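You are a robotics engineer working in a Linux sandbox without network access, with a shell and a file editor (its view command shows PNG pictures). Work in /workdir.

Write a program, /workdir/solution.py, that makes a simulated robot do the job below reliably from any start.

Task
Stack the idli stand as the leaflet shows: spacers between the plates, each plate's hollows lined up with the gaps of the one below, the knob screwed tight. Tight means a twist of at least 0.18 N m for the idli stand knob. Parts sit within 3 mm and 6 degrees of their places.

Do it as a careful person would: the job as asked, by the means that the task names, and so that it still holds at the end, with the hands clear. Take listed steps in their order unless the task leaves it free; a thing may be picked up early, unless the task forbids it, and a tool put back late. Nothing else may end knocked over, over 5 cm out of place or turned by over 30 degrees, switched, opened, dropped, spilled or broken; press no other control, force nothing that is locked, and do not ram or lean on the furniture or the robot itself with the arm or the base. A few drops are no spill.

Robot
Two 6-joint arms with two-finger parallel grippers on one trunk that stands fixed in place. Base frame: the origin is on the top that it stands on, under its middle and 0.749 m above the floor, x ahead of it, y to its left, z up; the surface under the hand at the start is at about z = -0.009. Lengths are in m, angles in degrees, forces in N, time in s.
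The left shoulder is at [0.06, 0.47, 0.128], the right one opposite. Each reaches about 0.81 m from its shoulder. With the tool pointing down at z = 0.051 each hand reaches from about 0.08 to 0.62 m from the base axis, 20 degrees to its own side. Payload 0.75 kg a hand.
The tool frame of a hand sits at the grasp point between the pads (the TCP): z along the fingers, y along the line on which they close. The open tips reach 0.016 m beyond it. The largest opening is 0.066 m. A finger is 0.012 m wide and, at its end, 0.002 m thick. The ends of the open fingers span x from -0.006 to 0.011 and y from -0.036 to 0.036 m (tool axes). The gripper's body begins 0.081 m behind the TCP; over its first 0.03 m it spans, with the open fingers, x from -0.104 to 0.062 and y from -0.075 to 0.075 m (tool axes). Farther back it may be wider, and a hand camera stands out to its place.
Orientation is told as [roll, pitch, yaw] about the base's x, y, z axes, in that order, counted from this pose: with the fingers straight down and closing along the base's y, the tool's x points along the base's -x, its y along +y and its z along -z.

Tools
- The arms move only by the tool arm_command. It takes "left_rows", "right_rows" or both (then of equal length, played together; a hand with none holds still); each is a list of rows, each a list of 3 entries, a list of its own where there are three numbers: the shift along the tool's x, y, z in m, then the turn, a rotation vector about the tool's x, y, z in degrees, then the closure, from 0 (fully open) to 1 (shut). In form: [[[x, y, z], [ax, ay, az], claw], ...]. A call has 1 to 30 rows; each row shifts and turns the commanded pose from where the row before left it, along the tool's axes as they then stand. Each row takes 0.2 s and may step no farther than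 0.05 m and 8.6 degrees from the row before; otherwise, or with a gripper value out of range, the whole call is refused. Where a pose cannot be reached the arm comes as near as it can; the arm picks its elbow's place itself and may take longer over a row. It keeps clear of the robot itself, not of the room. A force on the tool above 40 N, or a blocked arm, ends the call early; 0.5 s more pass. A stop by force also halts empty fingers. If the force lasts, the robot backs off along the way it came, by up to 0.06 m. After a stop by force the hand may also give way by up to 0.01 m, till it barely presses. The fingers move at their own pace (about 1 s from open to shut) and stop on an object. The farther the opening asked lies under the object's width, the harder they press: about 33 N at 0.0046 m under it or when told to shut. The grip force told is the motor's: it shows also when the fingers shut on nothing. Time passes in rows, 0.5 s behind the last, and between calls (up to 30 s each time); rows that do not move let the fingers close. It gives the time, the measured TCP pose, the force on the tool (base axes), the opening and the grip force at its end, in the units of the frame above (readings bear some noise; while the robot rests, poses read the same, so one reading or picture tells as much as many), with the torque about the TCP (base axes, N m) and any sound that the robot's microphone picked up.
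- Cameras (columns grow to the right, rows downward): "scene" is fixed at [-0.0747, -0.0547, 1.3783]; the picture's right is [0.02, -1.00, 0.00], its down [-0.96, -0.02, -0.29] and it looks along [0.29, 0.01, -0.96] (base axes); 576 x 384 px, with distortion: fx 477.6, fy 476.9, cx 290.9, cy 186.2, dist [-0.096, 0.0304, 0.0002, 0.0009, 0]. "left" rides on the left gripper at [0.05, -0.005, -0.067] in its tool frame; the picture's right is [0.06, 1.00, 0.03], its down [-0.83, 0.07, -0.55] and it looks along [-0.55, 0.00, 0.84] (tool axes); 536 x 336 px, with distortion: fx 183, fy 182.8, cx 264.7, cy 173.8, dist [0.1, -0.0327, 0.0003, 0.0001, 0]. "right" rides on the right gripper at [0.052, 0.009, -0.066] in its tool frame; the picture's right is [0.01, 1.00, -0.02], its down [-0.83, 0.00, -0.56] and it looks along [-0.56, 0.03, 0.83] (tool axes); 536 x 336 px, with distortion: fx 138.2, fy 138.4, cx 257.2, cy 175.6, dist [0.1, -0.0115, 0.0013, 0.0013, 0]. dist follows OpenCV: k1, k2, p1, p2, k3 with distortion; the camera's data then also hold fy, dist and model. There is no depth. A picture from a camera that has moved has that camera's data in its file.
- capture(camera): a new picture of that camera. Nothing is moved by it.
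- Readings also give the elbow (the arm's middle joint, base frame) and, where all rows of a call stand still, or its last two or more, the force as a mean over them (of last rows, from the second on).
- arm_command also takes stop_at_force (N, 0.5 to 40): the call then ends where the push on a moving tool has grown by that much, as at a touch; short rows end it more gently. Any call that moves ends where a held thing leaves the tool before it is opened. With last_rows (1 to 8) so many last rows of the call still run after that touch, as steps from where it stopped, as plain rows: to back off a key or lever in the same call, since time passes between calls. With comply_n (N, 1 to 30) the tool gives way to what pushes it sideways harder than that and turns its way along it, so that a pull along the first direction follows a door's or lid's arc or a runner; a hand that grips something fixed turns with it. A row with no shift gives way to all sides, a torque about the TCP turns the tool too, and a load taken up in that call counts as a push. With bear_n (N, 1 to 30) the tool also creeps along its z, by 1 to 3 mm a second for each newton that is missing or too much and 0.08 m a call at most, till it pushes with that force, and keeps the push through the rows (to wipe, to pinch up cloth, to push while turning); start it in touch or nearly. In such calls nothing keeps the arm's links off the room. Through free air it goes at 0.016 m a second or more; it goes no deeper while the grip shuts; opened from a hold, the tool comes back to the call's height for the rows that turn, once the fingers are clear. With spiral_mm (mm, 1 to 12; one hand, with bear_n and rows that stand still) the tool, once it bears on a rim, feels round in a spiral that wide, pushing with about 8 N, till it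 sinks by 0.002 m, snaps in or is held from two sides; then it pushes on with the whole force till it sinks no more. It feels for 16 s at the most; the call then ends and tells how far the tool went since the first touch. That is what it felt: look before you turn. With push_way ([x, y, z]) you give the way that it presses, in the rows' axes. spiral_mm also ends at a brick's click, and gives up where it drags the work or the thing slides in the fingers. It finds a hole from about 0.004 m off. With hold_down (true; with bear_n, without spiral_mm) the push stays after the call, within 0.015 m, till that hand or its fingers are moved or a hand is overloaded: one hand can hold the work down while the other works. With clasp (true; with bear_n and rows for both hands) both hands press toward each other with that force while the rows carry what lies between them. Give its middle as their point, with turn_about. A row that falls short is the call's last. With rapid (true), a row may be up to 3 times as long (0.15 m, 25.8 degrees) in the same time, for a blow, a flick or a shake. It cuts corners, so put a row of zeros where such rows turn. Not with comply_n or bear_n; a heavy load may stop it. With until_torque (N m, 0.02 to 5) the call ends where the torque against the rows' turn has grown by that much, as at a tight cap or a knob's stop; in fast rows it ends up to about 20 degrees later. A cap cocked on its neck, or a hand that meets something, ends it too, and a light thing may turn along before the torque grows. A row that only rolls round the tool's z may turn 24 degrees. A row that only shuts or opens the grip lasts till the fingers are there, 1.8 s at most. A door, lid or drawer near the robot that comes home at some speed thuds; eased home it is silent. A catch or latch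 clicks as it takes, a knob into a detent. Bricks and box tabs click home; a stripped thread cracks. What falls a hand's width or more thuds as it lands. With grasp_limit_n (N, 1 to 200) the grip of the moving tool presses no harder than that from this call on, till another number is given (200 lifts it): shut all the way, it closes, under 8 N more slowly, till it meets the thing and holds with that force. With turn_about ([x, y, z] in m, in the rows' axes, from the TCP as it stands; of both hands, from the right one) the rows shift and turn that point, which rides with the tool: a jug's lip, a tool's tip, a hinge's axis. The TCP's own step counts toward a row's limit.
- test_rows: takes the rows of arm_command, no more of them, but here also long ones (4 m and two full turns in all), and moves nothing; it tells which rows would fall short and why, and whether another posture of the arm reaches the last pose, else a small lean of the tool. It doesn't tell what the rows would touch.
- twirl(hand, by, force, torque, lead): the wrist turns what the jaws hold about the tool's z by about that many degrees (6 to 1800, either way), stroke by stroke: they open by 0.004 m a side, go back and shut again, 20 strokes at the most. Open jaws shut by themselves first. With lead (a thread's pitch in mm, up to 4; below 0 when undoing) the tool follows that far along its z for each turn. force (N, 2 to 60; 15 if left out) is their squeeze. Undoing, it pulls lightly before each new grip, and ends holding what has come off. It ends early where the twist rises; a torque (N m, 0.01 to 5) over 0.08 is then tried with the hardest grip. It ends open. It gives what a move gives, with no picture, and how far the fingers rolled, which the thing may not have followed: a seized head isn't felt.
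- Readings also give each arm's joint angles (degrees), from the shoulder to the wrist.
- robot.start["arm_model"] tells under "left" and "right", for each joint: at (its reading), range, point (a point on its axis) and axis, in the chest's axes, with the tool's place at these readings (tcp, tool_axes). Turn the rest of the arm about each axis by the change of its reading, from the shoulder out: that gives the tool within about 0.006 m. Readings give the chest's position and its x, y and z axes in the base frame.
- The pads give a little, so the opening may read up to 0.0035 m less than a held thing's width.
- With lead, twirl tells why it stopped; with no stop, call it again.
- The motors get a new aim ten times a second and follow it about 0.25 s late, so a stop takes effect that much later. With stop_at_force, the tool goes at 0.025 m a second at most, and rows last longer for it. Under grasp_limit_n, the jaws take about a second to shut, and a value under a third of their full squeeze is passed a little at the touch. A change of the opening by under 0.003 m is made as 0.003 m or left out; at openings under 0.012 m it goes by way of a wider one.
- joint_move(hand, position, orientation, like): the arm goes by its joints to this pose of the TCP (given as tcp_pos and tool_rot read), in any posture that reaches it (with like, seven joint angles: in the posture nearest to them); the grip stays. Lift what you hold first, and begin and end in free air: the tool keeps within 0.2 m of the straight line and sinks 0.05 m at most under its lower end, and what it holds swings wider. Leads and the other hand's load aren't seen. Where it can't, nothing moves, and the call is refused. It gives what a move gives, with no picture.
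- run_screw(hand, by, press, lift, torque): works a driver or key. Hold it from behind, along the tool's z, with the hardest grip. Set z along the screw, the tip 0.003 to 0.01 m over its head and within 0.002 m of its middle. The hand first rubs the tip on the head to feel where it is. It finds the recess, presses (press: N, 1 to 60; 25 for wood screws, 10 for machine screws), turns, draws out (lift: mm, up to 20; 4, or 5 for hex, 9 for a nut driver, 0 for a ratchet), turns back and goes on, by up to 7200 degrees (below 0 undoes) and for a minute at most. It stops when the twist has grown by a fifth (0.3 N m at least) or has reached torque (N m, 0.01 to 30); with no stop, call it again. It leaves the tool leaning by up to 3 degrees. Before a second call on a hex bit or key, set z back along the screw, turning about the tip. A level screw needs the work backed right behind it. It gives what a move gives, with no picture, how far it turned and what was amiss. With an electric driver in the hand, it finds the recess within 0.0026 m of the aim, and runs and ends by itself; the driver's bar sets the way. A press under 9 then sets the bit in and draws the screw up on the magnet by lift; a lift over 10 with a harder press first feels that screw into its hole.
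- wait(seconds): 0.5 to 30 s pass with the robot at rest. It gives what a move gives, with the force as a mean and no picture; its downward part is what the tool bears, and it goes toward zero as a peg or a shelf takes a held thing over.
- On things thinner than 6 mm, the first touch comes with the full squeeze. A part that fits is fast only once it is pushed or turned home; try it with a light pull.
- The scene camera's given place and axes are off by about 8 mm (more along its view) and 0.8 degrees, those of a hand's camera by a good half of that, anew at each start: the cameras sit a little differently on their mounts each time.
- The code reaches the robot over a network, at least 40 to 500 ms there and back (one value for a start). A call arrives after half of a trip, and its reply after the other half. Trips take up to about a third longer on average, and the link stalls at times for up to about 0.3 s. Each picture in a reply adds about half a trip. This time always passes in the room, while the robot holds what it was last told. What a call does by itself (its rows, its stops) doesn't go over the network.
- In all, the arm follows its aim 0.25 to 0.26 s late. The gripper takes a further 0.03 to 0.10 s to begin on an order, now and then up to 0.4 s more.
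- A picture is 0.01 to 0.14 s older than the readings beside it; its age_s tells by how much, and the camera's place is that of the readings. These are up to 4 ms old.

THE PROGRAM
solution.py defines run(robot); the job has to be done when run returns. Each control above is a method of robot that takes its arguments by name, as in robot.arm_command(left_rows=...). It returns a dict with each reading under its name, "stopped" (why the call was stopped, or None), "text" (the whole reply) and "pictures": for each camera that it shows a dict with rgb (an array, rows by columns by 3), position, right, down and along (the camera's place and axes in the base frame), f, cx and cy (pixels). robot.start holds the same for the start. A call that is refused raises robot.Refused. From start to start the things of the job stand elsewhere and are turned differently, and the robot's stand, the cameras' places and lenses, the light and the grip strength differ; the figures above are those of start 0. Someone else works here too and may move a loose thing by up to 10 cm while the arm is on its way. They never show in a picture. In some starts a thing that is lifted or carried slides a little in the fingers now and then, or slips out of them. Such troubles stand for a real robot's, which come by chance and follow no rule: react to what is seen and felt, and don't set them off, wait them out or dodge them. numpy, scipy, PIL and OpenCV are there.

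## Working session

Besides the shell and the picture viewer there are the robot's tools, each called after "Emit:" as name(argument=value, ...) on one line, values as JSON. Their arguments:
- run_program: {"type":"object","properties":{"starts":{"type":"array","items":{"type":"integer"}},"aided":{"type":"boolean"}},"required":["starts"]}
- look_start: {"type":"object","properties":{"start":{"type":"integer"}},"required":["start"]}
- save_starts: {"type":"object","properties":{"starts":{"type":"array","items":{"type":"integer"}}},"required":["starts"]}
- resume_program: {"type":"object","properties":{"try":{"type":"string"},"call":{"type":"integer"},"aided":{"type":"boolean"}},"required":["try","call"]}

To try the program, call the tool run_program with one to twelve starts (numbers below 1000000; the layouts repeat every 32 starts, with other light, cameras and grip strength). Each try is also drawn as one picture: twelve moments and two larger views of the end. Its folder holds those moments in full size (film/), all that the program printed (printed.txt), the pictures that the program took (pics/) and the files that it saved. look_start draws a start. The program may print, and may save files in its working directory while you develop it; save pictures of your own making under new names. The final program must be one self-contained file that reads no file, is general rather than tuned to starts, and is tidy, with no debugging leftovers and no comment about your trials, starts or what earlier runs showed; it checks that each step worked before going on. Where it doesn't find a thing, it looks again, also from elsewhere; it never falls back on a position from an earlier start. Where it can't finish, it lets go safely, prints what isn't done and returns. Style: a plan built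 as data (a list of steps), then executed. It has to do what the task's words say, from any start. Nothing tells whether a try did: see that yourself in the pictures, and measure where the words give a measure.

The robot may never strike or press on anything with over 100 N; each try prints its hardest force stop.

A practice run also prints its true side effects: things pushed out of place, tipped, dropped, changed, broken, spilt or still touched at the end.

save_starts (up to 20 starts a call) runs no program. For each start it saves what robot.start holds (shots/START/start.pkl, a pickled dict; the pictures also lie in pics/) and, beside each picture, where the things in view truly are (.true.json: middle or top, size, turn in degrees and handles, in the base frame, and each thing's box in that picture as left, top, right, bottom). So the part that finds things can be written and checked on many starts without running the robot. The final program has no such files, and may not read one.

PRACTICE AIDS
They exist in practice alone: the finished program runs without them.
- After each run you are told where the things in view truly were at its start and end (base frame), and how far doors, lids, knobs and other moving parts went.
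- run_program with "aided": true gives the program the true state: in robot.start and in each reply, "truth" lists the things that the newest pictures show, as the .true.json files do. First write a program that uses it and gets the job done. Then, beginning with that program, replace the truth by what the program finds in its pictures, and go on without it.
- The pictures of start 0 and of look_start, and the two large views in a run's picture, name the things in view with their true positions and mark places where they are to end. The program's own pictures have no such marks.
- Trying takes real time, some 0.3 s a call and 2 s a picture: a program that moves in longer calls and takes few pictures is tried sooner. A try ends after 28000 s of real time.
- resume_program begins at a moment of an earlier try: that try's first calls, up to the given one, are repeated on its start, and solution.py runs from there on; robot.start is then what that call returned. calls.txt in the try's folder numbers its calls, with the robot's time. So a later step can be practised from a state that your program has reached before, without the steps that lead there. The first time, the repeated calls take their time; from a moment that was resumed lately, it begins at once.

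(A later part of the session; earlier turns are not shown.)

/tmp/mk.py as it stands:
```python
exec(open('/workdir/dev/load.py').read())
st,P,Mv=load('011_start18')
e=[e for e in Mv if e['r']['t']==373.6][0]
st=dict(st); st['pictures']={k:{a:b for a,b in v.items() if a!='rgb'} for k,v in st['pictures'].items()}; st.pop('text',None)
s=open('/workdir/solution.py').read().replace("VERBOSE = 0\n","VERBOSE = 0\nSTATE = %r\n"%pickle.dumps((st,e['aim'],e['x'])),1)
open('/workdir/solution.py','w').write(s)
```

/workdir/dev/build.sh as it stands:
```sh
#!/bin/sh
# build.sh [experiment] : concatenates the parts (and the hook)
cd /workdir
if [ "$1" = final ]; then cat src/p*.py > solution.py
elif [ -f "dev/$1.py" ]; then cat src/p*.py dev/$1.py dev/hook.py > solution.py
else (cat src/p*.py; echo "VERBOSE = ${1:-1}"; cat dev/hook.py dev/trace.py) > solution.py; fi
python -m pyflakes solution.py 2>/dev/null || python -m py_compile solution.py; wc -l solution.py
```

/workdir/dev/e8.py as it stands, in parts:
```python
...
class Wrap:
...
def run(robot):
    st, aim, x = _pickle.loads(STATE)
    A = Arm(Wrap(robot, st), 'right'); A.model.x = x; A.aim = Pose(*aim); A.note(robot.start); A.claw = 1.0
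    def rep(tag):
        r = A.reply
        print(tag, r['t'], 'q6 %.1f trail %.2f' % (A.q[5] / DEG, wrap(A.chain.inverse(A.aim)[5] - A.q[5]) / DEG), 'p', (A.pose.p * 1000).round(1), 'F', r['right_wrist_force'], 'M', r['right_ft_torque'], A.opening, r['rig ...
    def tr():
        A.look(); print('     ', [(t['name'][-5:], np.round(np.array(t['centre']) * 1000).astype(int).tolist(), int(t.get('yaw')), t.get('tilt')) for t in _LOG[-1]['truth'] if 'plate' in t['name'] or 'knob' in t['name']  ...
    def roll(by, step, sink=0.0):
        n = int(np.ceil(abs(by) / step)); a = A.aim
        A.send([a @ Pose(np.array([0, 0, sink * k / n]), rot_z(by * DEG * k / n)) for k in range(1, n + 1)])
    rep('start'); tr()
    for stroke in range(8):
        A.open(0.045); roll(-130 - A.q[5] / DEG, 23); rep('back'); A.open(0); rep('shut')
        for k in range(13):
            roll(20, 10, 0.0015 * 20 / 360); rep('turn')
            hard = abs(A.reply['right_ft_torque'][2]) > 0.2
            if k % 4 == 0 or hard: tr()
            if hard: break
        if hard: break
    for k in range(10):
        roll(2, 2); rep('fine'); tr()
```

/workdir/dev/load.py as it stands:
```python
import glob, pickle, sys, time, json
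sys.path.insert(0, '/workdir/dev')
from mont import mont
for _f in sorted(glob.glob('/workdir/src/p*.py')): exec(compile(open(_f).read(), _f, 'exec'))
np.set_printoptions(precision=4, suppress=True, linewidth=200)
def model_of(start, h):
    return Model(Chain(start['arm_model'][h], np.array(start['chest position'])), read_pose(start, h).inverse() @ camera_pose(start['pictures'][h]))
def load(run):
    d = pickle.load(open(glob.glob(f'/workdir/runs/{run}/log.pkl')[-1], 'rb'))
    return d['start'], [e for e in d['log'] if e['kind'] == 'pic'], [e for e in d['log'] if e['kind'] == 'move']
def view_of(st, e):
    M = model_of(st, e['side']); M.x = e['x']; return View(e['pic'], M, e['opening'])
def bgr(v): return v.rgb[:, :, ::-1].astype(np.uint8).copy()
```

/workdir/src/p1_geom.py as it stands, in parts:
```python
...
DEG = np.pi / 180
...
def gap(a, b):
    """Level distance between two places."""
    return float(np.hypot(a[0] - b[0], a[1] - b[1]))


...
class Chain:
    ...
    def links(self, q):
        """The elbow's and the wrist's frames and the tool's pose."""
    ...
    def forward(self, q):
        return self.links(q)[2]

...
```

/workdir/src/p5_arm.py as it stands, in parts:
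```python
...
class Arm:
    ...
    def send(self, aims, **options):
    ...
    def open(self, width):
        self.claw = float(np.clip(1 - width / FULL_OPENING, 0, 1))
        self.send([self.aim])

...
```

```bash
cd /workdir && cat runs/012_*/printed.txt | sed 's/'"'"'//g' | awk 'NR<22 || /back|shut/ || /knob/ || NR>100' | cut -c1-210 | head -70
```

```text
start 373.6 q6 -0.7 trail -1.13 p [ 275.  -180.7  202.2] F [1.1, 6.4, 4.9] M [-0.01, 0.05, -0.12] 0.0301 33.1 ]
      [(plate, [276, -187, 80], 98, 0), (plate, [276, -187, 153], 2, 0), (plate, [276, -187, 43], -96, 0), (plate, [276, -187, 116], 101, 0), ( knob, [276, -187, 184], 67, 0), ( foot, [276, -187, 90], -88, 0)]
back 376.9 q6 -130.0 trail -0.80 p [ 277.2 -183.1  198.9] F [3.3, 5.9, 1.2] M [0.01, -0.04, -0.08] 0.0451 0.2 ]
shut 378.0 q6 -130.2 trail -0.60 p [ 277.1 -182.8  198.9] F [0.5, 3.8, 0.5] M [0.04, -0.02, -0.05] 0.0308 33.3 ]
turn 379.0 q6 -110.8 trail 0.05 p [ 276.7 -183.2  198.8] F [1.2, 2.1, 0.6] M [0.14, -0.05, 0.14] 0.0304 32.4 0, 1.0]]
      [(plate, [276, -188, 80], 95, 0), (plate, [276, -189, 154], -1, 0), (plate, [276, -187, 43], -99, 0), (plate, [275, -188, 117], 98, 0), ( knob, [276, -188, 184], 47, 0), ( foot, [275, -187, 91], -91, 0)]
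turn 380.3 q6 -90.9 trail 0.10 p [ 276.4 -183.3  198.4] F [1.4, 2.8, -0.8] M [0.07, 0.02, 0.12] 0.0304 33.0 ]
turn 381.4 q6 -70.8 trail -0.02 p [ 276.  -183.3  198.4] F [1.2, 3.2, 0.6] M [0.04, 0.02, 0.13] 0.0304 32.8 ]
turn 382.4 q6 -51.1 trail 0.30 p [ 275.5 -183.2  198.7] F [0.7, 2.3, 0.1] M [0.0, 0.04, 0.09] 0.0304 33.1 ]
turn 383.6 q6 -30.8 trail 0.06 p [ 274.8 -182.9  198.6] F [0.1, 1.8, -0.6] M [0.04, 0.11, 0.14] 0.0304 33.4 ]
      [(plate, [277, -187, 80], 94, 0), (plate, [277, -187, 153], -2, 0), (plate, [277, -186, 43], -100, 0), (plate, [276, -187, 117], 97, 0), ( knob, [276, -186, 184], -31, 0), ( foot, [276, -186, 90], -92, 0)
turn 384.9 q6 -10.9 trail 0.11 p [ 273.9 -182.8  198.7] F [-0.4, 2.9, -0.9] M [0.07, 0.15, 0.11] 0.0304 33.5 ]
turn 385.9 q6 8.9 trail 0.27 p [ 273.2 -182.1  198.8] F [0.0, 3.7, -0.4] M [0.08, 0.16, 0.13] 0.0304 33.5 ]
turn 386.9 q6 28.9 trail 0.33 p [ 273.1 -181.   199. ] F [0.8, 4.8, 0.2] M [0.11, 0.12, 0.12] 0.0304 33.5 ]
turn 388.0 q6 49.2 trail 0.05 p [ 272.9 -180.6  199. ] F [-1.6, 1.2, 0.1] M [0.4, -0.05, 0.13] 0.0304 32.4 ]
      [(plate, [277, -187, 80], 94, 0), (plate, [277, -187, 154], -2, 0), (plate, [277, -187, 43], -100, 0), (plate, [277, -187, 117], 97, 0), ( knob, [277, -186, 184], -110, 0), ( foot, [277, -186, 91], -92, 0
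turn 389.2 q6 69.1 trail 0.15 p [ 273.  -180.6  198.9] F [-0.5, 3.4, 0.4] M [0.29, 0.11, 0.12] 0.0304 33.2 ]
turn 390.3 q6 89.0 trail 0.21 p [ 273.2 -180.8  198.9] F [-0.9, 3.0, -0.7] M [0.27, 0.06, 0.1] 0.0304 32.7 ]
turn 391.3 q6 109.4 trail -0.16 p [ 273.7 -181.   198.7] F [-1.3, 2.3, 1.3] M [0.16, 0.1, 0.09] 0.0304 32.7 ]
turn 392.4 q6 129.1 trail 0.08 p [ 273.9 -181.2  198.6] F [2.3, 5.4, 0.2] M [-0.04, 0.27, 0.1] 0.0304 33.4 ]
      [(plate, [276, -189, 80], 96, 1), (plate, [276, -190, 154], 0, 1), (plate, [276, -188, 44], -98, 1), (plate, [275, -190, 117], 98, 1), ( knob, [276, -190, 184], 171, 1), ( foot, [275, -189, 91], -90, 1)]
back 396.7 q6 -128.9 trail -1.30 p [ 276.7 -184.   198.7] F [1.7, 3.6, 0.2] M [-0.1, -0.02, -0.08] 0.0455 0.0 ]
shut 397.7 q6 -129.6 trail -0.67 p [ 276.6 -183.6  198.8] F [0.0, 2.5, 0.8] M [0.02, -0.01, -0.07] 0.0304 33.3 ]
      [(plate, [275, -188, 80], 95, 0), (plate, [275, -189, 154], -1, 0), (plate, [275, -188, 43], -99, 0), (plate, [275, -189, 117], 98, 0), ( knob, [275, -188, 183], 151, 0), ( foot, [275, -188, 91], -91, 0)]
      [(plate, [277, -187, 80], 93, 0), (plate, [276, -187, 153], -3, 0), (plate, [277, -186, 43], -101, 0), (plate, [276, -187, 117], 96, 0), ( knob, [276, -186, 183], 71, 0), ( foot, [276, -186, 90], -93, 0)]
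      [(plate, [277, -187, 80], 93, 0), (plate, [277, -187, 154], -3, 0), (plate, [277, -187, 43], -101, 0), (plate, [277, -187, 117], 96, 0), ( knob, [277, -186, 183], -9, 0), ( foot, [277, -186, 91], -93, 0)]
      [(plate, [276, -189, 80], 95, 1), (plate, [276, -190, 154], -2, 1), (plate, [276, -188, 44], -100, 1), (plate, [275, -190, 117], 97, 1), ( knob, [275, -190, 183], -90, 1), ( foot, [275, -188, 91], -91, 1)
back 416.4 q6 -129.1 trail -1.37 p [ 276.5 -184.3  198.6] F [0.7, 2.3, -1.0] M [-0.06, -0.03, -0.07] 0.0451 0.0 ]
shut 417.5 q6 -129.7 trail -0.75 p [ 276.3 -183.9  198.6] F [0.6, 3.1, -0.2] M [0.02, -0.08, -0.06] 0.0311 33.2 ]
      [(plate, [276, -188, 80], 94, 1), (plate, [275, -189, 154], -2, 1), (plate, [276, -188, 43], -100, 1), (plate, [275, -189, 117], 97, 1), ( knob, [275, -189, 183], -108, 1), ( foot, [275, -188, 91], -92, 1
      [(plate, [277, -187, 80], 93, 0), (plate, [277, -187, 153], -3, 0), (plate, [277, -187, 43], -102, 0), (plate, [276, -187, 117], 95, 0), ( knob, [276, -186, 182], 174, 0), ( foot, [276, -186, 91], -93, 0)
      [(plate, [277, -187, 80], 93, 0), (plate, [277, -187, 154], -3, 0), (plate, [277, -187, 43], -101, 0), (plate, [277, -187, 117], 95, 0), ( knob, [277, -187, 182], 95, 0), ( foot, [277, -186, 91], -93, 0)]
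      [(plate, [276, -189, 81], 95, 1), (plate, [276, -191, 154], -2, 1), (plate, [276, -189, 44], -100, 1), (plate, [275, -190, 117], 97, 1), ( knob, [276, -190, 182], 14, 1), ( foot, [275, -189, 91], -92, 1)]
back 436.6 q6 -128.8 trail -1.53 p [ 276.5 -184.6  198.5] F [0.0, 1.1, -1.2] M [0.0, -0.03, -0.06] 0.0455 0.0 ]
shut 437.9 q6 -129.8 trail -0.56 p [ 276.2 -184.3  198.5] F [-1.1, 0.4, 0.0] M [0.04, -0.02, -0.02] 0.0304 32.6 ]
      [(plate, [275, -188, 80], 94, 1), (plate, [275, -189, 154], -2, 1), (plate, [276, -188, 43], -100, 1), (plate, [275, -189, 117], 97, 1), ( knob, [275, -189, 182], -7, 1), ( foot, [275, -188, 91], -92, 1)]
      [(plate, [277, -187, 80], 93, 0), (plate, [277, -187, 154], -4, 0), (plate, [277, -187, 43], -102, 0), (plate, [276, -187, 117], 95, 0), ( knob, [276, -187, 181], -86, 0), ( foot, [276, -186, 91], -94, 0)
      [(plate, [276, -188, 80], 93, 0), (plate, [277, -188, 154], -3, 0), (plate, [276, -187, 43], -101, 0), (plate, [276, -188, 117], 96, 0), ( knob, [277, -187, 181], -165, 0), ( foot, [276, -187, 91], -93, 0
      [(plate, [275, -189, 80], 95, 1), (plate, [275, -190, 154], -1, 1), (plate, [275, -189, 44], -100, 1), (plate, [275, -190, 117], 97, 1), ( knob, [275, -190, 181], 115, 1), ( foot, [275, -189, 91], -91, 1)
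back 456.9 q6 -128.9 trail -1.14 p [ 275.9 -185.1  198.4] F [-0.8, -0.7, -1.6] M [0.03, -0.05, -0.08] 0.0451 0.1 ]
shut 458.0 q6 -129.3 trail -0.76 p [ 276.3 -184.6  198.3] F [-0.5, 1.2, 0.1] M [-0.02, -0.09, -0.06] 0.0308 32.7 ]
      [(plate, [275, -189, 80], 93, 1), (plate, [275, -190, 154], -3, 1), (plate, [276, -188, 44], -101, 1), (plate, [275, -189, 117], 96, 1), ( knob, [275, -189, 181], 96, 1), ( foot, [275, -188, 91], -93, 1)]
      [(plate, [276, -187, 80], 67, 0), (plate, [277, -188, 154], -30, 0), (plate, [276, -187, 43], -128, 0), (plate, [276, -187, 117], 69, 0), ( knob, [277, -187, 181], 15, 0), ( foot, [276, -186, 91], -119, 0
      [(plate, [277, -187, 80], 67, 1), (plate, [277, -188, 154], -30, 1), (plate, [277, -187, 43], -128, 1), (plate, [277, -187, 117], 69, 1), ( knob, [277, -187, 180], -65, 1), ( foot, [277, -187, 91], -119, 
      [(plate, [276, -189, 81], 67, 1), (plate, [276, -191, 154], -29, 1), (plate, [276, -188, 44], -127, 1), (plate, [275, -190, 118], 70, 1), ( knob, [276, -190, 181], -145, 1), ( foot, [276, -188, 91], -119,
back 476.9 q6 -129.0 trail -1.28 p [ 276.1 -184.8  198.8] F [-0.5, 1.4, -0.5] M [0.02, -0.06, -0.05] 0.0455 0.0 ]
shut 478.0 q6 -129.8 trail -0.52 p [ 275.6 -184.3  198.9] F [-0.7, -0.1, -0.1] M [0.06, -0.06, -0.06] 0.0311 32.7 ]
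      [(plate, [275, -189, 80], 58, 1), (plate, [275, -190, 154], -38, 1), (plate, [275, -188, 44], -136, 1), (plate, [275, -189, 117], 60, 1), ( knob, [275, -190, 181], -165, 1), ( foot, [275, -188, 91], -128,
turn 480.3 q6 -90.6 trail 0.25 p [ 276.4 -183.8  198.7] F [2.3, 5.4, 0.3] M [-0.07, 0.09, 0.12] 0.0308 33.5 ]
turn 481.5 q6 -70.3 trail -0.02 p [ 275.3 -184.6  198.8] F [-0.2, -0.1, -0.3] M [-0.01, 0.04, 0.1] 0.0308 32.8 ]
turn 482.6 q6 -50.7 trail 0.38 p [ 275.4 -184.3  198.9] F [-1.0, 1.6, -1.3] M [0.02, 0.0, 0.14] 0.0304 33.2 ]
turn 483.7 q6 -30.5 trail 0.13 p [ 274.9 -184.   198.8] F [-0.4, 1.5, 0.3] M [0.03, 0.05, 0.12] 0.0304 32.8 ]
      [(plate, [276, -187, 80], 37, 0), (plate, [276, -188, 154], -59, 0), (plate, [276, -187, 43], -157, 0), (plate, [276, -187, 117], 39, 0), ( knob, [277, -187, 180], 119, 0), ( foot, [276, -187, 91], -149, 
turn 485.0 q6 -10.4 trail 0.07 p [ 274.3 -183.4  198.9] F [-1.8, 0.4, 0.0] M [0.09, 0.17, 0.12] 0.0304 32.9 ]
turn 486.0 q6 9.2 trail 0.45 p [ 273.5 -183.   198.9] F [0.0, 1.9, -0.6] M [0.03, 0.26, 0.1] 0.0304 32.9 ]
turn 487.1 q6 29.3 trail 0.38 p [ 273.4 -181.8  199. ] F [0.1, 3.4, 0.3] M [0.08, 0.16, 0.09] 0.0304 32.9 ]
turn 488.1 q6 49.5 trail 0.22 p [ 272.8 -181.8  198.9] F [-2.2, 1.4, 0.3] M [0.45, 0.08, 0.1] 0.0304 32.8 ]
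      [(plate, [276, -188, 80], 38, 0), (plate, [276, -188, 154], -59, 0), (plate, [276, -188, 43], -157, 0), (plate, [276, -188, 117], 40, 0), ( knob, [277, -188, 180], 40, 0), ( foot, [276, -187, 91], -148, 0
turn 489.6 q6 69.6 trail 0.03 p [ 272.8 -181.5  198.8] F [-0.8, 1.2, 0.0] M [0.26, 0.04, 0.11] 0.0304 32.7 ]
turn 490.6 q6 89.4 trail 0.27 p [ 272.8 -181.3  198.7] F [-1.2, 3.2, 0.4] M [0.04, 0.1, 0.12] 0.0304 32.9 ]
turn 491.6 q6 109.4 trail 0.23 p [ 273.  -181.5  198.7] F [-0.2, 2.5, 0.8] M [0.23, -0.02, 0.12] 0.0304 32.6 ]
turn 492.7 q6 129.5 trail 0.18 p [ 273.4 -182.2  198.6] F [0.2, 1.5, 1.6] M [0.03, 0.26, 0.06] 0.0304 33.1 ]
      [(plate, [275, -190, 80], 39, 1), (plate, [275, -191, 154], -57, 1), (plate, [275, -189, 44], -155, 1), (plate, [274, -190, 117], 41, 1), ( knob, [275, -190, 180], -40, 1), ( foot, [275, -189, 91], -147, 
back 497.0 q6 -129.3 trail -0.94 p [ 276.5 -184.5  198.7] F [1.3, 3.1, 0.5] M [-0.01, -0.02, -0.1] 0.0451 0.1 ]
shut 498.3 q6 -129.5 trail -0.72 p [ 276.2 -184.1  198.8] F [-1.3, 0.8, -0.7] M [0.02, -0.03, -0.09] 0.0304 33.2 ]
turn 499.3 q6 -110.5 trail 0.27 p [ 275.8 -184.   198.7] F [-0.5, 0.6, 0.2] M [0.18, -0.03, 0.08] 0.0304 33.0 ]
      [(plate, [275, -189, 80], 36, 1), (plate, [274, -189, 154], -61, 1), (plate, [275, -188, 43], -159, 1), (plate, [274, -189, 117], 38, 1), ( knob, [275, -189, 179], -59, 1), ( foot, [275, -188, 91], -150, 
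turn 500.6 q6 -90.4 trail 0.24 p [ 275.5 -184.6  198.9] F [-1.7, -1.0, 1.5] M [0.1, 0.01, 0.09] 0.0304 33.4 0, 1.0]]
turn 501.6 q6 -70.3 trail 0.14 p [ 275.7 -184.2  198.9] F [0.4, 0.3, 0.0] M [0.16, 0.02, 0.09] 0.0304 33.4 ]
turn 502.7 q6 -50.3 trail 0.11 p [ 275.5 -184.1  198.9] F [0.4, 3.0, 0.0] M [0.02, 0.06, 0.14] 0.0304 32.7 ]
```

```bash
cd /workdir && python - <<'EOF'
s=open('dev/e8.py').read()
s=s[:s.index("    rep('start'); tr()")].replace(", r['text'][r['text'].index('chest axes') + 62:].strip())",", r['text'].split('1.0]]')[-1].strip())").replace("if 'plate' in t['name'] or","if 'plate' in t['name'] and t['centre'][2] > 0.14 or")
s+='''    rep('start'); tr()
    C = A.chain
    q0 = A.q.copy()
    def aim(q6, F):
        q = q0.copy(); q[5] = q6 * DEG
        el, wr, T = C.links(q)
        q[1] += F * gap(T.p, C.shoulder) / 265; q[2] += F * gap(T.p, el.p) / 227
        return C.forward(q)
    def ramp(a, b, n): A.send([aim(*x) for x in np.linspace(a, b, n + 1)[1:]])
    F = 15; q6 = 0
    for stroke in range(9):
        A.open(0.045); ramp((q6, 0), (-130, 0), 13); rep('back'); A.open(0); rep('shut'); q6 = -130
        ramp((q6, 0), (q6, F), 5); rep('press'); tr()
        for k in range(26):
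            ramp((q6, F), (q6 + 10, F), 1); q6 += 10
            hard = abs(A.reply['right_ft_torque'][2]) > 0.2
            if k % 8 == 0 or hard: rep('turn'); tr()
            if hard: break
        if hard: break
        ramp((q6, F), (q6, 0), 3); rep('relax')
    for k in range(40):
        ramp((q6, F), (q6 + 1, F), 1); q6 += 1; rep('fine')
        if k % 2: tr()
'''
open('dev/e8.py','w').write(s)
EOF
dev/build.sh e8; python /tmp/mk.py
```

```text
660 solution.py
```

Emit:
resume_program(try="011_start18", call=365, aided=true)

```text
start 18: the program ran to its end; ended at 375 s after 3 calls; force stops 0; side effects: none; picture: runs/013_start18/film.png
truly, at the start (base frame, m): idli plate middle [0.249, 0.13, 0.014], turned 116.0 degrees; steel spacer middle [0.208, -0.023, 0.009], turned 12.0 degrees; idli plate middle [0.388, -0.339, 0.014], turned -55.0 degrees; steel spacer middle [0.207, -0.091, 0.009], turned 141.0 degrees; idli plate middle [0.369, -0.016, 0.014], turned -79.0 degrees; steel spacer middle [0.184, -0.307, 0.009], turned -38.0 degrees; idli plate middle [0.254, -0.494, 0.014], turned 4.0 degrees; idli stand knob middle [0.191, -0.353, 0.015], turned 55.0 degrees; idli stand foot middle [0.274, -0.186, 0.09], turned -88.0 degrees; blue work board middle [0.312, -0.184, 0.0], turned -88.0 degrees; steel liner middle [0.603, -0.52, 0.024], turned -88.0 degrees
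truly, at the end (base frame, m): idli plate middle [0.276, -0.187, 0.08], turned 98.0 degrees; idli plate middle [0.276, -0.187, 0.153], turned 2.0 degrees; idli plate middle [0.276, -0.187, 0.043], turned -96.0 degrees; idli plate middle [0.276, -0.187, 0.116], turned 101.0 degrees; idli stand knob middle [0.276, -0.187, 0.184], turned 67.0 degrees; blue work board middle [0.312, -0.185, 0.0], turned -88.0 degrees; idli stand leaflet middle [0.586, -0.176, 0.122], turned -88.0 degrees
start 373.6 q6 -0.7 trail -1.13 p [ 275.  -180.7  202.2] F [1.1, 6.4, 4.9] M [-0.01, 0.05, -0.12] 0.0301 33.1 
      [('plate', [276, -187, 153], 2, 0), (' knob', [276, -187, 184], 67, 0)]
Traceback (most recent call last):
  File "solution.py", line 657, in run
    _run(robot)
    ~~~~^^^^^^^
  File "solution.py", line 622, in run
    A.open(0.045); ramp((q6, 0), (-130, 0), 13); rep('back'); A.open(0); rep('shut'); q6 = -130
                   ~~~~^^^^^^^^^^^^^^^^^^^^^^^^
  File "solution.py", line 619, in ramp
    def ramp(a, b, n): A.send([aim(*x) for x in np.linspace(a, b, n + 1)[1:]])
                       ~~~~~~^^^^^^^^^^^^^^^^^^^^^^^^^^^^^^^^^^^^^^^^^^^^^^^^^
  File "solution.py", line 558, in send
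    self.note(self.robot.arm_command(**{self.side + '_rows': rows}, **options))
              ~~~~~~~~~~~~~~~~~~~~~~^^^^^^^^^^^^^^^^^^^^^^^^^^^^^^^^^^^^^^^^^^
Refused: row 1 steps farther than a row can; nothing moved
```

```bash
cd /workdir && cat runs/013_*/printed.txt | sed 's/'"'"'//g' | awk '/^      /{printf "%s", $0; next}{printf "\n%s",$0}' | sed 's/  */ /g' | cut -c1-230 | head -100
```

```text
start 373.6 q6 -0.7 trail -1.13 p [ 275. -180.7 202.2] F [1.1, 6.4, 4.9] M [-0.01, 0.05, -0.12] 0.0301 33.1 [(plate, [276, -187, 153], 2, 0), ( knob, [276, -187, 184], 67, 0)]
Traceback (most recent call last):
 File "solution.py", line 657, in run
 _run(robot)
 ~~~~^^^^^^^
 File "solution.py", line 622, in run
 A.open(0.045); ramp((q6, 0), (-130, 0), 13); rep(back); A.open(0); rep(shut); q6 = -130 ~~~~^^^^^^^^^^^^^^^^^^^^^^^^
 File "solution.py", line 619, in ramp
 def ramp(a, b, n): A.send([aim(*x) for x in np.linspace(a, b, n + 1)[1:]]) ~~~~~~^^^^^^^^^^^^^^^^^^^^^^^^^^^^^^^^^^^^^^^^^^^^^^^^^
 File "solution.py", line 558, in send
 self.note(self.robot.arm_command(**{self.side + _rows: rows}, **options)) ~~~~~~~~~~~~~~~~~~~~~~^^^^^^^^^^^^^^^^^^^^^^^^^^^^^^^^^^^^^^^^^^
Refused: row 1 steps farther than a row can; nothing moved
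```

```bash
cd /workdir && sed -i 's/ramp((q6, 0), (-130, 0), 13)/ramp((q6, 0), (-130, 0), 40)/; s/ramp((q6, F), (q6 + 10, F), 1)/ramp((q6, F), (q6 + 10, F), 2)/' dev/e8.py; dev/build.sh e8; python /tmp/mk.py
```

```text
660 solution.py
```

Emit:
resume_program(try="011_start18", call=365, aided=true)

```text
start 18: the program ran to its end; ended at 751 s after 354 calls; force stops 0; side effects: id knob is still touched; picture: runs/014_start18/film.png
truly, at the start (base frame, m): idli plate middle [0.249, 0.13, 0.014], turned 116.0 degrees; steel spacer middle [0.208, -0.023, 0.009], turned 12.0 degrees; idli plate middle [0.388, -0.339, 0.014], turned -55.0 degrees; steel spacer middle [0.207, -0.091, 0.009], turned 141.0 degrees; idli plate middle [0.369, -0.016, 0.014], turned -79.0 degrees; steel spacer middle [0.184, -0.307, 0.009], turned -38.0 degrees; idli plate middle [0.254, -0.494, 0.014], turned 4.0 degrees; idli stand knob middle [0.191, -0.353, 0.015], turned 55.0 degrees; idli stand foot middle [0.274, -0.186, 0.09], turned -88.0 degrees; blue work board middle [0.312, -0.184, 0.0], turned -88.0 degrees; steel liner middle [0.603, -0.52, 0.024], turned -88.0 degrees
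truly, at the end (base frame, m): idli plate middle [0.275, -0.188, 0.08], turned 90.0 degrees; idli plate middle [0.274, -0.188, 0.153], turned -8.0 degrees; idli plate middle [0.275, -0.188, 0.043], turned -103.0 degrees; idli plate middle [0.274, -0.188, 0.116], turned 92.0 degrees; idli stand knob middle [0.274, -0.187, 0.177], turned 130.0 degrees; blue work board middle [0.312, -0.185, 0.0], turned -88.0 degrees; idli stand leaflet middle [0.586, -0.176, 0.122], turned -88.0 degrees
 M [0.03, 0.14, 0.36] 0.0304 32.9 
      [('plate', [274, -188, 153], -5, 0), (' knob', [274, -187, 177], 144, 0)]
fine 736.9 q6 135.1 trail -0.06 p [ 272.6 -180.6  190.3] F [2.5, 2.4, 6.6] M [0.04, 0.11, 0.38] 0.0304 32.9 
fine 737.9 q6 136.2 trail -0.17 p [ 272.6 -180.6  190.3] F [2.3, 1.2, 5.4] M [0.07, 0.14, 0.37] 0.0304 32.8 
      [('plate', [274, -188, 153], -5, 0), (' knob', [274, -187, 177], 142, 0)]
fine 738.9 q6 136.9 trail 0.11 p [ 272.6 -180.6  190.3] F [3.9, 2.2, 6.1] M [0.06, 0.14, 0.39] 0.0304 33.3 
fine 739.8 q6 137.9 trail 0.10 p [ 272.6 -180.6  190.3] F [3.0, 2.2, 6.7] M [0.02, 0.11, 0.39] 0.0304 32.7 
      [('plate', [274, -188, 153], -5, 0), (' knob', [274, -187, 177], 141, 0)]
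fine 740.8 q6 139.1 trail -0.06 p [ 272.7 -180.5  190.2] F [2.0, 1.6, 5.6] M [-0.01, 0.09, 0.38] 0.0304 33.3 
fine 741.7 q6 140.1 trail -0.07 p [ 272.7 -180.5  190.2] F [2.3, 2.0, 5.3] M [-0.05, 0.11, 0.42] 0.0304 33.3 
      [('plate', [274, -188, 153], -5, 0), (' knob', [274, -187, 177], 139, 0)]
fine 742.7 q6 141.2 trail -0.18 p [ 272.7 -180.5  190.2] F [2.3, 2.5, 6.0] M [-0.06, 0.1, 0.45] 0.0304 33.1 
fine 743.6 q6 142.1 trail -0.14 p [ 272.7 -180.5  190.2] F [2.4, 1.6, 6.0] M [-0.05, 0.09, 0.42] 0.0304 32.4 
      [('plate', [274, -188, 153], -6, 0), (' knob', [274, -187, 177], 137, 0)]
fine 744.6 q6 142.9 trail 0.12 p [ 272.7 -180.4  190.2] F [2.2, 1.6, 6.9] M [0.02, 0.09, 0.44] 0.0304 33.4 
fine 745.5 q6 144.0 trail 0.05 p [ 272.7 -180.4  190.2] F [2.6, 2.3, 5.3] M [-0.03, 0.05, 0.47] 0.0304 33.5 
      [('plate', [274, -188, 153], -6, 0), (' knob', [274, -187, 177], 135, 0)]
fine 746.5 q6 145.1 trail -0.06 p [ 272.7 -180.4  190.2] F [3.1, 2.2, 6.1] M [-0.02, 0.11, 0.48] 0.0304 33.6 
fine 747.4 q6 146.0 trail 0.03 p [ 272.8 -180.4  190.1] F [2.6, 2.3, 6.1] M [-0.04, 0.08, 0.46] 0.0304 33.0 
      [('plate', [274, -188, 153], -6, 0), (' knob', [274, -187, 177], 133, 0)]
fine 748.4 q6 147.1 trail -0.06 p [ 272.8 -180.3  190.1] F [3.1, 2.4, 5.5] M [-0.05, 0.09, 0.42] 0.0304 32.8 
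fine 749.3 q6 148.3 trail -0.27 p [ 272.7 -180.3  190.1] F [0.5, 0.3, 5.1] M [0.2, 0.09, 0.5] 0.0304 32.7 
      [('plate', [274, -188, 153], -7, 0), (' knob', [274, -187, 177], 132, 0)]
fine 750.3 q6 149.1 trail -0.14 p [ 272.8 -180.2  190.1] F [2.6, 2.5, 5.1] M [-0.04, 0.14, 0.44] 0.0304 32.8 
fine 751.2 q6 150.0 trail -0.03 p [ 272.8 -180.2  190.1] F [2.1, 1.8, 4.1] M [0.06, 0.06, 0.52] 0.0304 32.5 
      [('plate', [274, -188, 153], -8, 0), (' knob', [274, -187, 177], 130, 0)]
```

```bash
cd /workdir && cat runs/014_*/printed.txt | sed 's/'"'"'//g' | awk '/^      /{printf "%s", $0; next}{printf "\n%s",$0}' | sed 's/  */ /g; s/0.03[0-9]* 3[0-9.]* //' | cut -c1-200 | head -84
```

```text
start 373.6 q6 -0.7 trail -1.13 p [ 275. -180.7 202.2] F [1.1, 6.4, 4.9] M [-0.01, 0.05, -0.12] [(plate, [276, -187, 153], 2, 0), ( knob, [276, -187, 184], 67, 0)]
back 384.2 q6 -129.1 trail -0.87 p [ 276.2 -182.4 198.7] F [-0.2, 0.2, 0.1] M [0.04, 0.0, -0.08] 0.0451 0.2 
shut 385.4 q6 -129.5 trail -0.53 p [ 275.4 -181.5 198.7] F [1.5, 0.7, 0.1] M [-0.04, -0.06, -0.06] 
press 387.1 q6 -129.5 trail -0.49 p [ 275.7 -181.6 198.4] F [-0.6, -1.7, 13.1] M [0.11, -0.01, -0.03] [(plate, [276, -187, 153], 2, 0), ( knob, [276, -187, 184], 67, 0)]
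turn 388.3 q6 -119.9 trail -0.14 p [ 275.7 -181.7 198.1] F [0.1, -1.4, 14.1] M [0.2, 0.06, 0.13] [(plate, [276, -187, 153], 2, 0), ( knob, [276, -187, 184], 59, 0)]
turn 396.9 q6 -40.1 trail 0.08 p [ 275. -182.2 197.7] F [-0.6, -0.7, 13.7] M [0.07, 0.09, 0.11] [(plate, [276, -187, 153], 2, 0), ( knob, [276, -186, 184], -19, 0)]
turn 405.5 q6 39.7 trail 0.25 p [ 273.6 -180.6 196.6] F [0.8, 1.0, 12.6] M [0.13, 0.17, 0.12] [(plate, [276, -187, 153], 2, 0), ( knob, [276, -186, 183], -97, 0)]
turn 414.3 q6 120.4 trail -0.37 p [ 274. -180.2 195.9] F [1.5, 3.3, 9.8] M [0.02, 0.18, 0.1] [(plate, [276, -188, 153], 2, 0), ( knob, [276, -187, 183], -176, 0)]
relax 416.8 q6 130.4 trail -0.38 p [ 274. -180.1 195.8] F [2.1, 2.9, 1.8] M [-0.14, 0.07, 0.09] 
back 427.1 q6 -129.1 trail -0.90 p [ 273.9 -181.4 195.7] F [0.0, 0.1, -0.9] M [-0.07, -0.01, -0.1] 0.0451 0.1 
shut 428.1 q6 -129.2 trail -0.81 p [ 273.9 -181.3 195.7] F [-0.4, -0.1, 0.3] M [0.04, -0.02, -0.04] 
press 429.7 q6 -129.1 trail -0.89 p [ 274. -181.3 195.6] F [1.0, 3.9, 11.6] M [0.11, 0.05, -0.04] [(plate, [276, -188, 153], 2, 0), ( knob, [276, -187, 183], 174, 0)]
turn 431.0 q6 -120.0 trail -0.03 p [ 274. -181.3 195.5] F [1.6, 2.7, 11.1] M [0.04, 0.11, 0.11] [(plate, [276, -188, 153], 2, 0), ( knob, [276, -187, 183], 164, 0)]
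turn 439.5 q6 -39.8 trail -0.21 p [ 274.6 -180.7 194.9] F [0.3, 0.4, 10.5] M [0.09, 0.06, 0.13] [(plate, [276, -188, 153], 2, 0), ( knob, [276, -187, 183], 83, 0)]
turn 448.3 q6 40.4 trail -0.43 p [ 274. -181.3 194.1] F [0.9, -0.6, 8.4] M [0.27, 0.13, 0.1] [(plate, [276, -188, 153], 2, 0), ( knob, [275, -187, 182], 0, 0)]
turn 457.0 q6 120.2 trail -0.25 p [ 273.7 -181.4 193.2] F [0.2, -0.2, 7.6] M [0.18, -0.01, 0.11] [(plate, [275, -188, 153], 1, 0), ( knob, [275, -187, 182], -81, 0)]
relax 459.5 q6 130.5 trail -0.48 p [ 273.3 -181.7 193.1] F [-1.0, -1.0, 0.0] M [-0.15, 0.06, 0.1] 
back 469.8 q6 -128.6 trail -1.42 p [ 274.2 -181.8 193.9] F [-0.2, -0.1, -2.7] M [0.03, 0.01, -0.04] 0.0451 0.2 
shut 471.1 q6 -129.1 trail -0.89 p [ 274. -181.6 193.9] F [1.4, 0.9, 0.8] M [-0.11, 0.07, -0.1] 
press 472.7 q6 -129.1 trail -0.87 p [ 274. -181.8 193.5] F [-0.1, -1.1, 9.1] M [0.39, 0.0, 0.04] [(plate, [275, -188, 153], 1, 0), ( knob, [275, -188, 182], -91, 0)]
turn 474.0 q6 -119.6 trail -0.40 p [ 274. -181.8 193.5] F [-0.2, -0.7, 9.2] M [0.36, 0.05, 0.1] [(plate, [275, -188, 153], 1, 0), ( knob, [275, -188, 182], -101, 0)]
turn 482.7 q6 -39.8 trail -0.17 p [ 273.8 -182.2 193. ] F [-0.1, 0.3, 9.8] M [-0.04, 0.25, 0.14] [(plate, [275, -188, 153], 1, 0), ( knob, [275, -188, 182], 179, 0)]
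turn 491.4 q6 40.3 trail -0.32 p [ 273.2 -181.6 192.3] F [0.5, -1.1, 6.0] M [0.42, 0.18, 0.11] [(plate, [275, -188, 153], 1, 0), ( knob, [275, -187, 182], 98, 0)]
turn 500.0 q6 120.0 trail -0.04 p [ 273. -181.6 191.5] F [1.0, 0.6, 5.1] M [-0.03, 0.19, 0.09] [(plate, [275, -188, 153], 1, 0), ( knob, [275, -188, 181], 18, 0)]
relax 502.6 q6 130.7 trail -0.69 p [ 272.9 -181.9 191.4] F [-0.9, -1.5, 0.0] M [0.04, -0.01, 0.06] 
back 512.9 q6 -128.5 trail -1.50 p [ 274.3 -181.4 193.7] F [-0.1, 0.1, -1.9] M [0.05, -0.03, -0.05] 0.0448 0.1 
shut 514.1 q6 -128.6 trail -1.36 p [ 274.8 -180.9 194.1] F [-0.2, -0.7, 0.4] M [0.13, -0.18, -0.07] 
press 515.7 q6 -128.8 trail -1.24 p [ 275. -181.8 193.7] F [1.0, -0.3, 8.7] M [0.43, 0.11, -0.1] [(plate, [275, -188, 153], 1, 0), ( knob, [275, -187, 181], 8, 0)]
turn 517.0 q6 -119.9 trail -0.12 p [ 275.3 -182.2 193.6] F [2.3, 1.1, 11.4] M [0.12, 0.07, 0.11] [(plate, [275, -188, 153], 1, 0), ( knob, [275, -188, 181], -1, 0)]
turn 525.5 q6 -39.8 trail -0.20 p [ 273.7 -183. 193.3] F [-0.7, 0.0, 9.0] M [0.07, -0.02, 0.12] [(plate, [275, -188, 153], 1, 0), ( knob, [275, -187, 181], -80, 0)]
turn 534.2 q6 40.5 trail -0.51 p [ 272.3 -181.4 192.1] F [-1.4, -1.7, 6.9] M [0.37, 0.24, 0.11] [(plate, [275, -188, 153], 1, 0), ( knob, [275, -187, 181], -158, 0)]
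turn 542.8 q6 120.2 trail -0.18 p [ 272.8 -180.8 191.2] F [2.5, 2.9, 6.4] M [-0.06, 0.14, 0.13] [(plate, [275, -188, 153], 1, 0), ( knob, [275, -188, 181], 123, 0)]
relax 545.3 q6 130.8 trail -0.78 p [ 272.9 -180.8 191. ] F [-0.4, -0.4, -0.3] M [0.21, 0.02, 0.12] 
back 555.6 q6 -128.7 trail -1.33 p [ 274.2 -180.5 193.5] F [1.3, 3.6, -0.7] M [0.01, 0.03, -0.1] 0.0451 0.0 
shut 556.7 q6 -128.8 trail -1.15 p [ 273.9 -181.5 193.4] F [0.0, -0.9, 0.6] M [0.12, -0.11, -0.08] 
press 558.3 q6 -128.9 trail -1.05 p [ 273.9 -181.9 193.1] F [1.2, 1.3, 10.1] M [0.19, -0.1, 0.01] [(plate, [275, -188, 153], 1, 0), ( knob, [275, -188, 180], 112, 0)]
turn 559.6 q6 -119.4 trail -0.61 p [ 273.9 -182. 193.3] F [0.2, 0.2, 7.0] M [0.32, -0.01, 0.07] [(plate, [275, -188, 153], 1, 0), ( knob, [275, -188, 180], 102, 0)]
turn 568.1 q6 -39.4 trail -0.65 p [ 273.7 -182.3 192.4] F [1.4, 0.5, 9.0] M [-0.03, 0.16, 0.11] [(plate, [275, -188, 153], 1, 0), ( knob, [275, -187, 180], 20, 0)]
turn 576.7 q6 40.3 trail -0.26 p [ 272.8 -181.4 191.4] F [1.5, 0.3, 7.1] M [0.25, 0.19, 0.12] [(plate, [275, -188, 153], 1, 0), ( knob, [275, -187, 180], -61, 0)]
turn 585.4 q6 120.5 trail -0.47 p [ 272.8 -180.9 190.8] F [1.9, 1.3, 5.7] M [-0.04, 0.17, 0.1] [(plate, [275, -188, 153], 0, 0), ( knob, [274, -188, 180], -142, 0)]
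relax 587.9 q6 130.6 trail -0.65 p [ 272.8 -180.9 190.6] F [-0.1, 0.1, 1.3] M [0.09, 0.03, 0.12] 
back 598.2 q6 -128.6 trail -1.38 p [ 273.8 -180.8 192.9] F [1.4, 1.5, -1.0] M [-0.08, 0.02, -0.06] 0.0451 0.0 
shut 599.2 q6 -128.7 trail -1.31 p [ 273.9 -180.6 193.2] F [0.4, -0.4, -0.3] M [0.28, 0.04, -0.01] 
press 600.9 q6 -128.8 trail -1.20 p [ 273.9 -181.1 192.9] F [0.7, -0.3, 7.5] M [0.49, 0.0, -0.1] [(plate, [275, -188, 153], 0, 0), ( knob, [274, -187, 180], -152, 0)]
turn 602.1 q6 -119.5 trail -0.45 p [ 274.3 -181.5 192.7] F [1.3, 0.5, 10.6] M [0.27, 0.05, 0.12] [(plate, [275, -188, 153], 0, 0), ( knob, [275, -187, 180], -161, 0)]
turn 610.8 q6 -39.6 trail -0.44 p [ 273.4 -182.4 192.4] F [1.3, -0.2, 7.4] M [0.04, 0.2, 0.1] [(plate, [275, -188, 153], 0, 0), ( knob, [274, -187, 179], 118, 0)]
turn 619.3 q6 40.3 trail -0.30 p [ 272.5 -181.3 191.5] F [-0.3, -0.4, 7.9] M [0.24, 0.14, 0.1] [(plate, [275, -188, 153], 0, 0), ( knob, [275, -187, 179], 38, 0)]
turn 628.1 q6 120.6 trail -0.60 p [ 272.5 -180.5 190.3] F [-0.6, -0.3, 5.5] M [0.2, -0.05, 0.13] [(plate, [275, -188, 153], 0, 0), ( knob, [274, -187, 179], -45, 0)]
relax 630.6 q6 130.8 trail -0.77 p [ 272.5 -180.6 190.1] F [1.1, 0.6, -1.0] M [0.04, -0.13, 0.11] 
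back 640.9 q6 -128.5 trail -1.53 p [ 273.6 -180.5 192.5] F [1.6, 2.9, -1.4] M [-0.06, 0.11, -0.13] 0.0448 0.0 
shut 642.6 q6 -128.8 trail -1.19 p [ 273.5 -180.6 192.6] F [1.5, 1.7, -0.1] M [0.17, 0.14, -0.04] 
press 644.3 q6 -128.8 trail -1.15 p [ 273.7 -181.4 192.4] F [2.5, 2.4, 10.8] M [0.13, 0.19, 0.01] [(plate, [275, -188, 153], 0, 0), ( knob, [274, -187, 179], -55, 0)]
turn 645.5 q6 -119.2 trail -0.76 p [ 273.4 -181.6 192.5] F [0.0, -1.2, 7.8] M [0.44, 0.06, 0.12] [(plate, [274, -188, 153], 0, 0), ( knob, [274, -187, 179], -64, 0)]
turn 654.1 q6 -39.7 trail -0.34 p [ 273.3 -182. 191.8] F [0.9, -1.1, 7.4] M [0.07, 0.11, 0.12] [(plate, [274, -188, 153], 0, 0), ( knob, [274, -187, 178], -144, 0)]
turn 662.6 q6 40.5 trail -0.49 p [ 272.8 -181.5 191. ] F [1.2, -1.2, 6.4] M [0.26, 0.21, 0.15] [(plate, [274, -188, 153], 0, 0), ( knob, [274, -187, 178], 137, 0)]
turn 671.1 q6 120.4 trail -0.44 p [ 272.5 -181.6 189.9] F [1.1, 1.0, 4.6] M [-0.03, 0.03, 0.14] [(plate, [274, -188, 153], 0, 0), ( knob, [274, -187, 178], 57, 0)]
relax 673.6 q6 131.0 trail -1.01 p [ 272.6 -181.6 189.7] F [-1.0, -2.6, 0.1] M [0.12, -0.2, 0.01] 
back 684.0 q6 -128.1 trail -1.95 p [ 274.1 -181. 192.6] F [0.0, 0.7, -1.9] M [0.01, 0.04, -0.09] 0.0448 0.0 
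shut 685.0 q6 -128.7 trail -1.34 p [ 273.8 -180.7 192.6] F [2.3, 3.4, 1.5] M [-0.17, 0.12, -0.08] 
press 686.7 q6 -128.7 trail -1.30 p [ 273.7 -181.5 192.3] F [-0.1, 2.0, 8.3] M [0.4, -0.14, -0.06] [(plate, [274, -188, 153], 0, 0), ( knob, [274, -187, 178], 47, 0)]
turn 688.0 q6 -119.4 trail -0.60 p [ 273.6 -181.6 192.3] F [-0.3, -2.1, 6.4] M [0.36, 0.09, 0.09] [(plate, [274, -188, 153], 0, 0), ( knob, [274, -187, 178], 38, 0)]
turn 696.5 q6 -39.5 trail -0.54 p [ 272.9 -181.8 192. ] F [0.1, -1.1, 6.5] M [0.08, 0.12, 0.11] [(plate, [274, -188, 153], 0, 0), ( knob, [274, -187, 178], -43, 0)]
turn 705.3 q6 40.6 trail -0.57 p [ 271.9 -180.9 190.9] F [0.6, -0.1, 6.4] M [0.26, 0.15, 0.13] [(plate, [274, -188, 153], -1, 0), ( knob, [274, -187, 177], -123, 0)]
turn 712.8 q6 110.2 trail -0.15 p [ 272.2 -180.6 190.3] F [0.9, 1.9, 5.5] M [0.04, 0.11, 0.23] [(plate, [274, -188, 153], -2, 0), ( knob, [274, -187, 177], 167, 0)]
fine 713.8 q6 111.2 trail -0.23 p [ 272.2 -180.6 190.3] F [1.3, -0.2, 4.1] M [0.01, 0.05, 0.24] 
fine 714.7 q6 112.0 trail -0.00 p [ 272.2 -180.6 190.2] F [0.9, -0.2, 4.8] M [0.04, 0.07, 0.22] [(plate, [274, -188, 153], -2, 0), ( knob, [274, -187, 177], 165, 0)]
fine 715.8 q6 113.0 trail -0.05 p [ 272.2 -180.7 190.2] F [1.3, 0.0, 5.9] M [0.06, 0.13, 0.22] 
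fine 716.6 q6 114.5 trail -0.52 p [ 272.2 -180.7 190.2] F [1.5, 0.3, 5.2] M [0.0, 0.09, 0.26] [(plate, [274, -188, 153], -2, 0), ( knob, [274, -187, 177], 163, 0)]
fine 717.7 q6 115.2 trail -0.21 p [ 272.3 -180.7 190.2] F [1.2, 0.0, 5.0] M [0.03, 0.11, 0.22] 
fine 718.5 q6 116.2 trail -0.20 p [ 272.3 -180.7 190.2] F [1.4, 0.5, 5.1] M [0.01, 0.13, 0.27] [(plate, [274, -188, 153], -2, 0), ( knob, [274, -187, 177], 161, 0)]
fine 719.5 q6 116.9 trail 0.13 p [ 272.3 -180.7 190.2] F [1.6, 0.5, 5.3] M [0.02, 0.1, 0.22] 
fine 720.4 q6 118.3 trail -0.30 p [ 272.3 -180.7 190.2] F [2.3, 1.4, 6.5] M [0.02, 0.12, 0.25] [(plate, [274, -188, 153], -2, 0), ( knob, [274, -187, 177], 159, 0)]
fine 721.4 q6 119.1 trail -0.10 p [ 272.3 -180.7 190.2] F [2.3, 1.4, 7.1] M [0.04, 0.13, 0.29] 
fine 722.3 q6 120.1 trail -0.09 p [ 272.4 -180.7 190.2] F [1.8, 2.5, 7.0] M [0.03, 0.13, 0.25] [(plate, [274, -188, 153], -3, 0), ( knob, [274, -187, 177], 158, 0)]
fine 723.3 q6 121.4 trail -0.37 p [ 272.4 -180.7 190.1] F [2.4, 1.6, 6.5] M [0.04, 0.14, 0.29] 
fine 724.1 q6 122.1 trail -0.09 p [ 272.4 -180.6 190.2] F [2.0, 0.4, 5.7] M [0.07, 0.13, 0.27] [(plate, [274, -188, 153], -3, 0), ( knob, [274, -187, 177], 156, 0)]
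fine 725.2 q6 123.3 trail -0.27 p [ 272.4 -180.7 190.1] F [1.8, 1.2, 5.6] M [0.06, 0.1, 0.29] 
fine 726.2 q6 123.9 trail 0.06 p [ 272.4 -180.7 190.1] F [1.2, 0.2, 5.3] M [0.05, 0.14, 0.25] [(plate, [274, -188, 153], -3, 0), ( knob, [274, -187, 177], 154, 0)]
fine 727.5 q6 125.2 trail -0.17 p [ 272.5 -180.7 190.1] F [1.8, 0.7, 5.1] M [0.0, 0.15, 0.32] 
fine 728.3 q6 125.9 trail 0.12 p [ 272.5 -180.7 190. ] F [1.2, 0.3, 4.5] M [0.0, 0.14, 0.34] [(plate, [274, -188, 153], -3, 0), ( knob, [274, -187, 177], 152, 0)]
fine 729.4 q6 127.2 trail -0.16 p [ 272.6 -180.7 190. ] F [2.7, 1.7, 6.3] M [0.04, 0.15, 0.33] 
fine 730.2 q6 128.1 trail -0.05 p [ 272.7 -180.7 190. ] F [3.7, 2.3, 6.7] M [0.06, 0.14, 0.32] [(plate, [274, -188, 153], -4, 0), ( knob, [274, -187, 177], 150, 0)]
fine 731.2 q6 129.2 trail -0.25 p [ 272.7 -180.7 190. ] F [3.1, 1.7, 5.8] M [0.05, 0.09, 0.36] 
```

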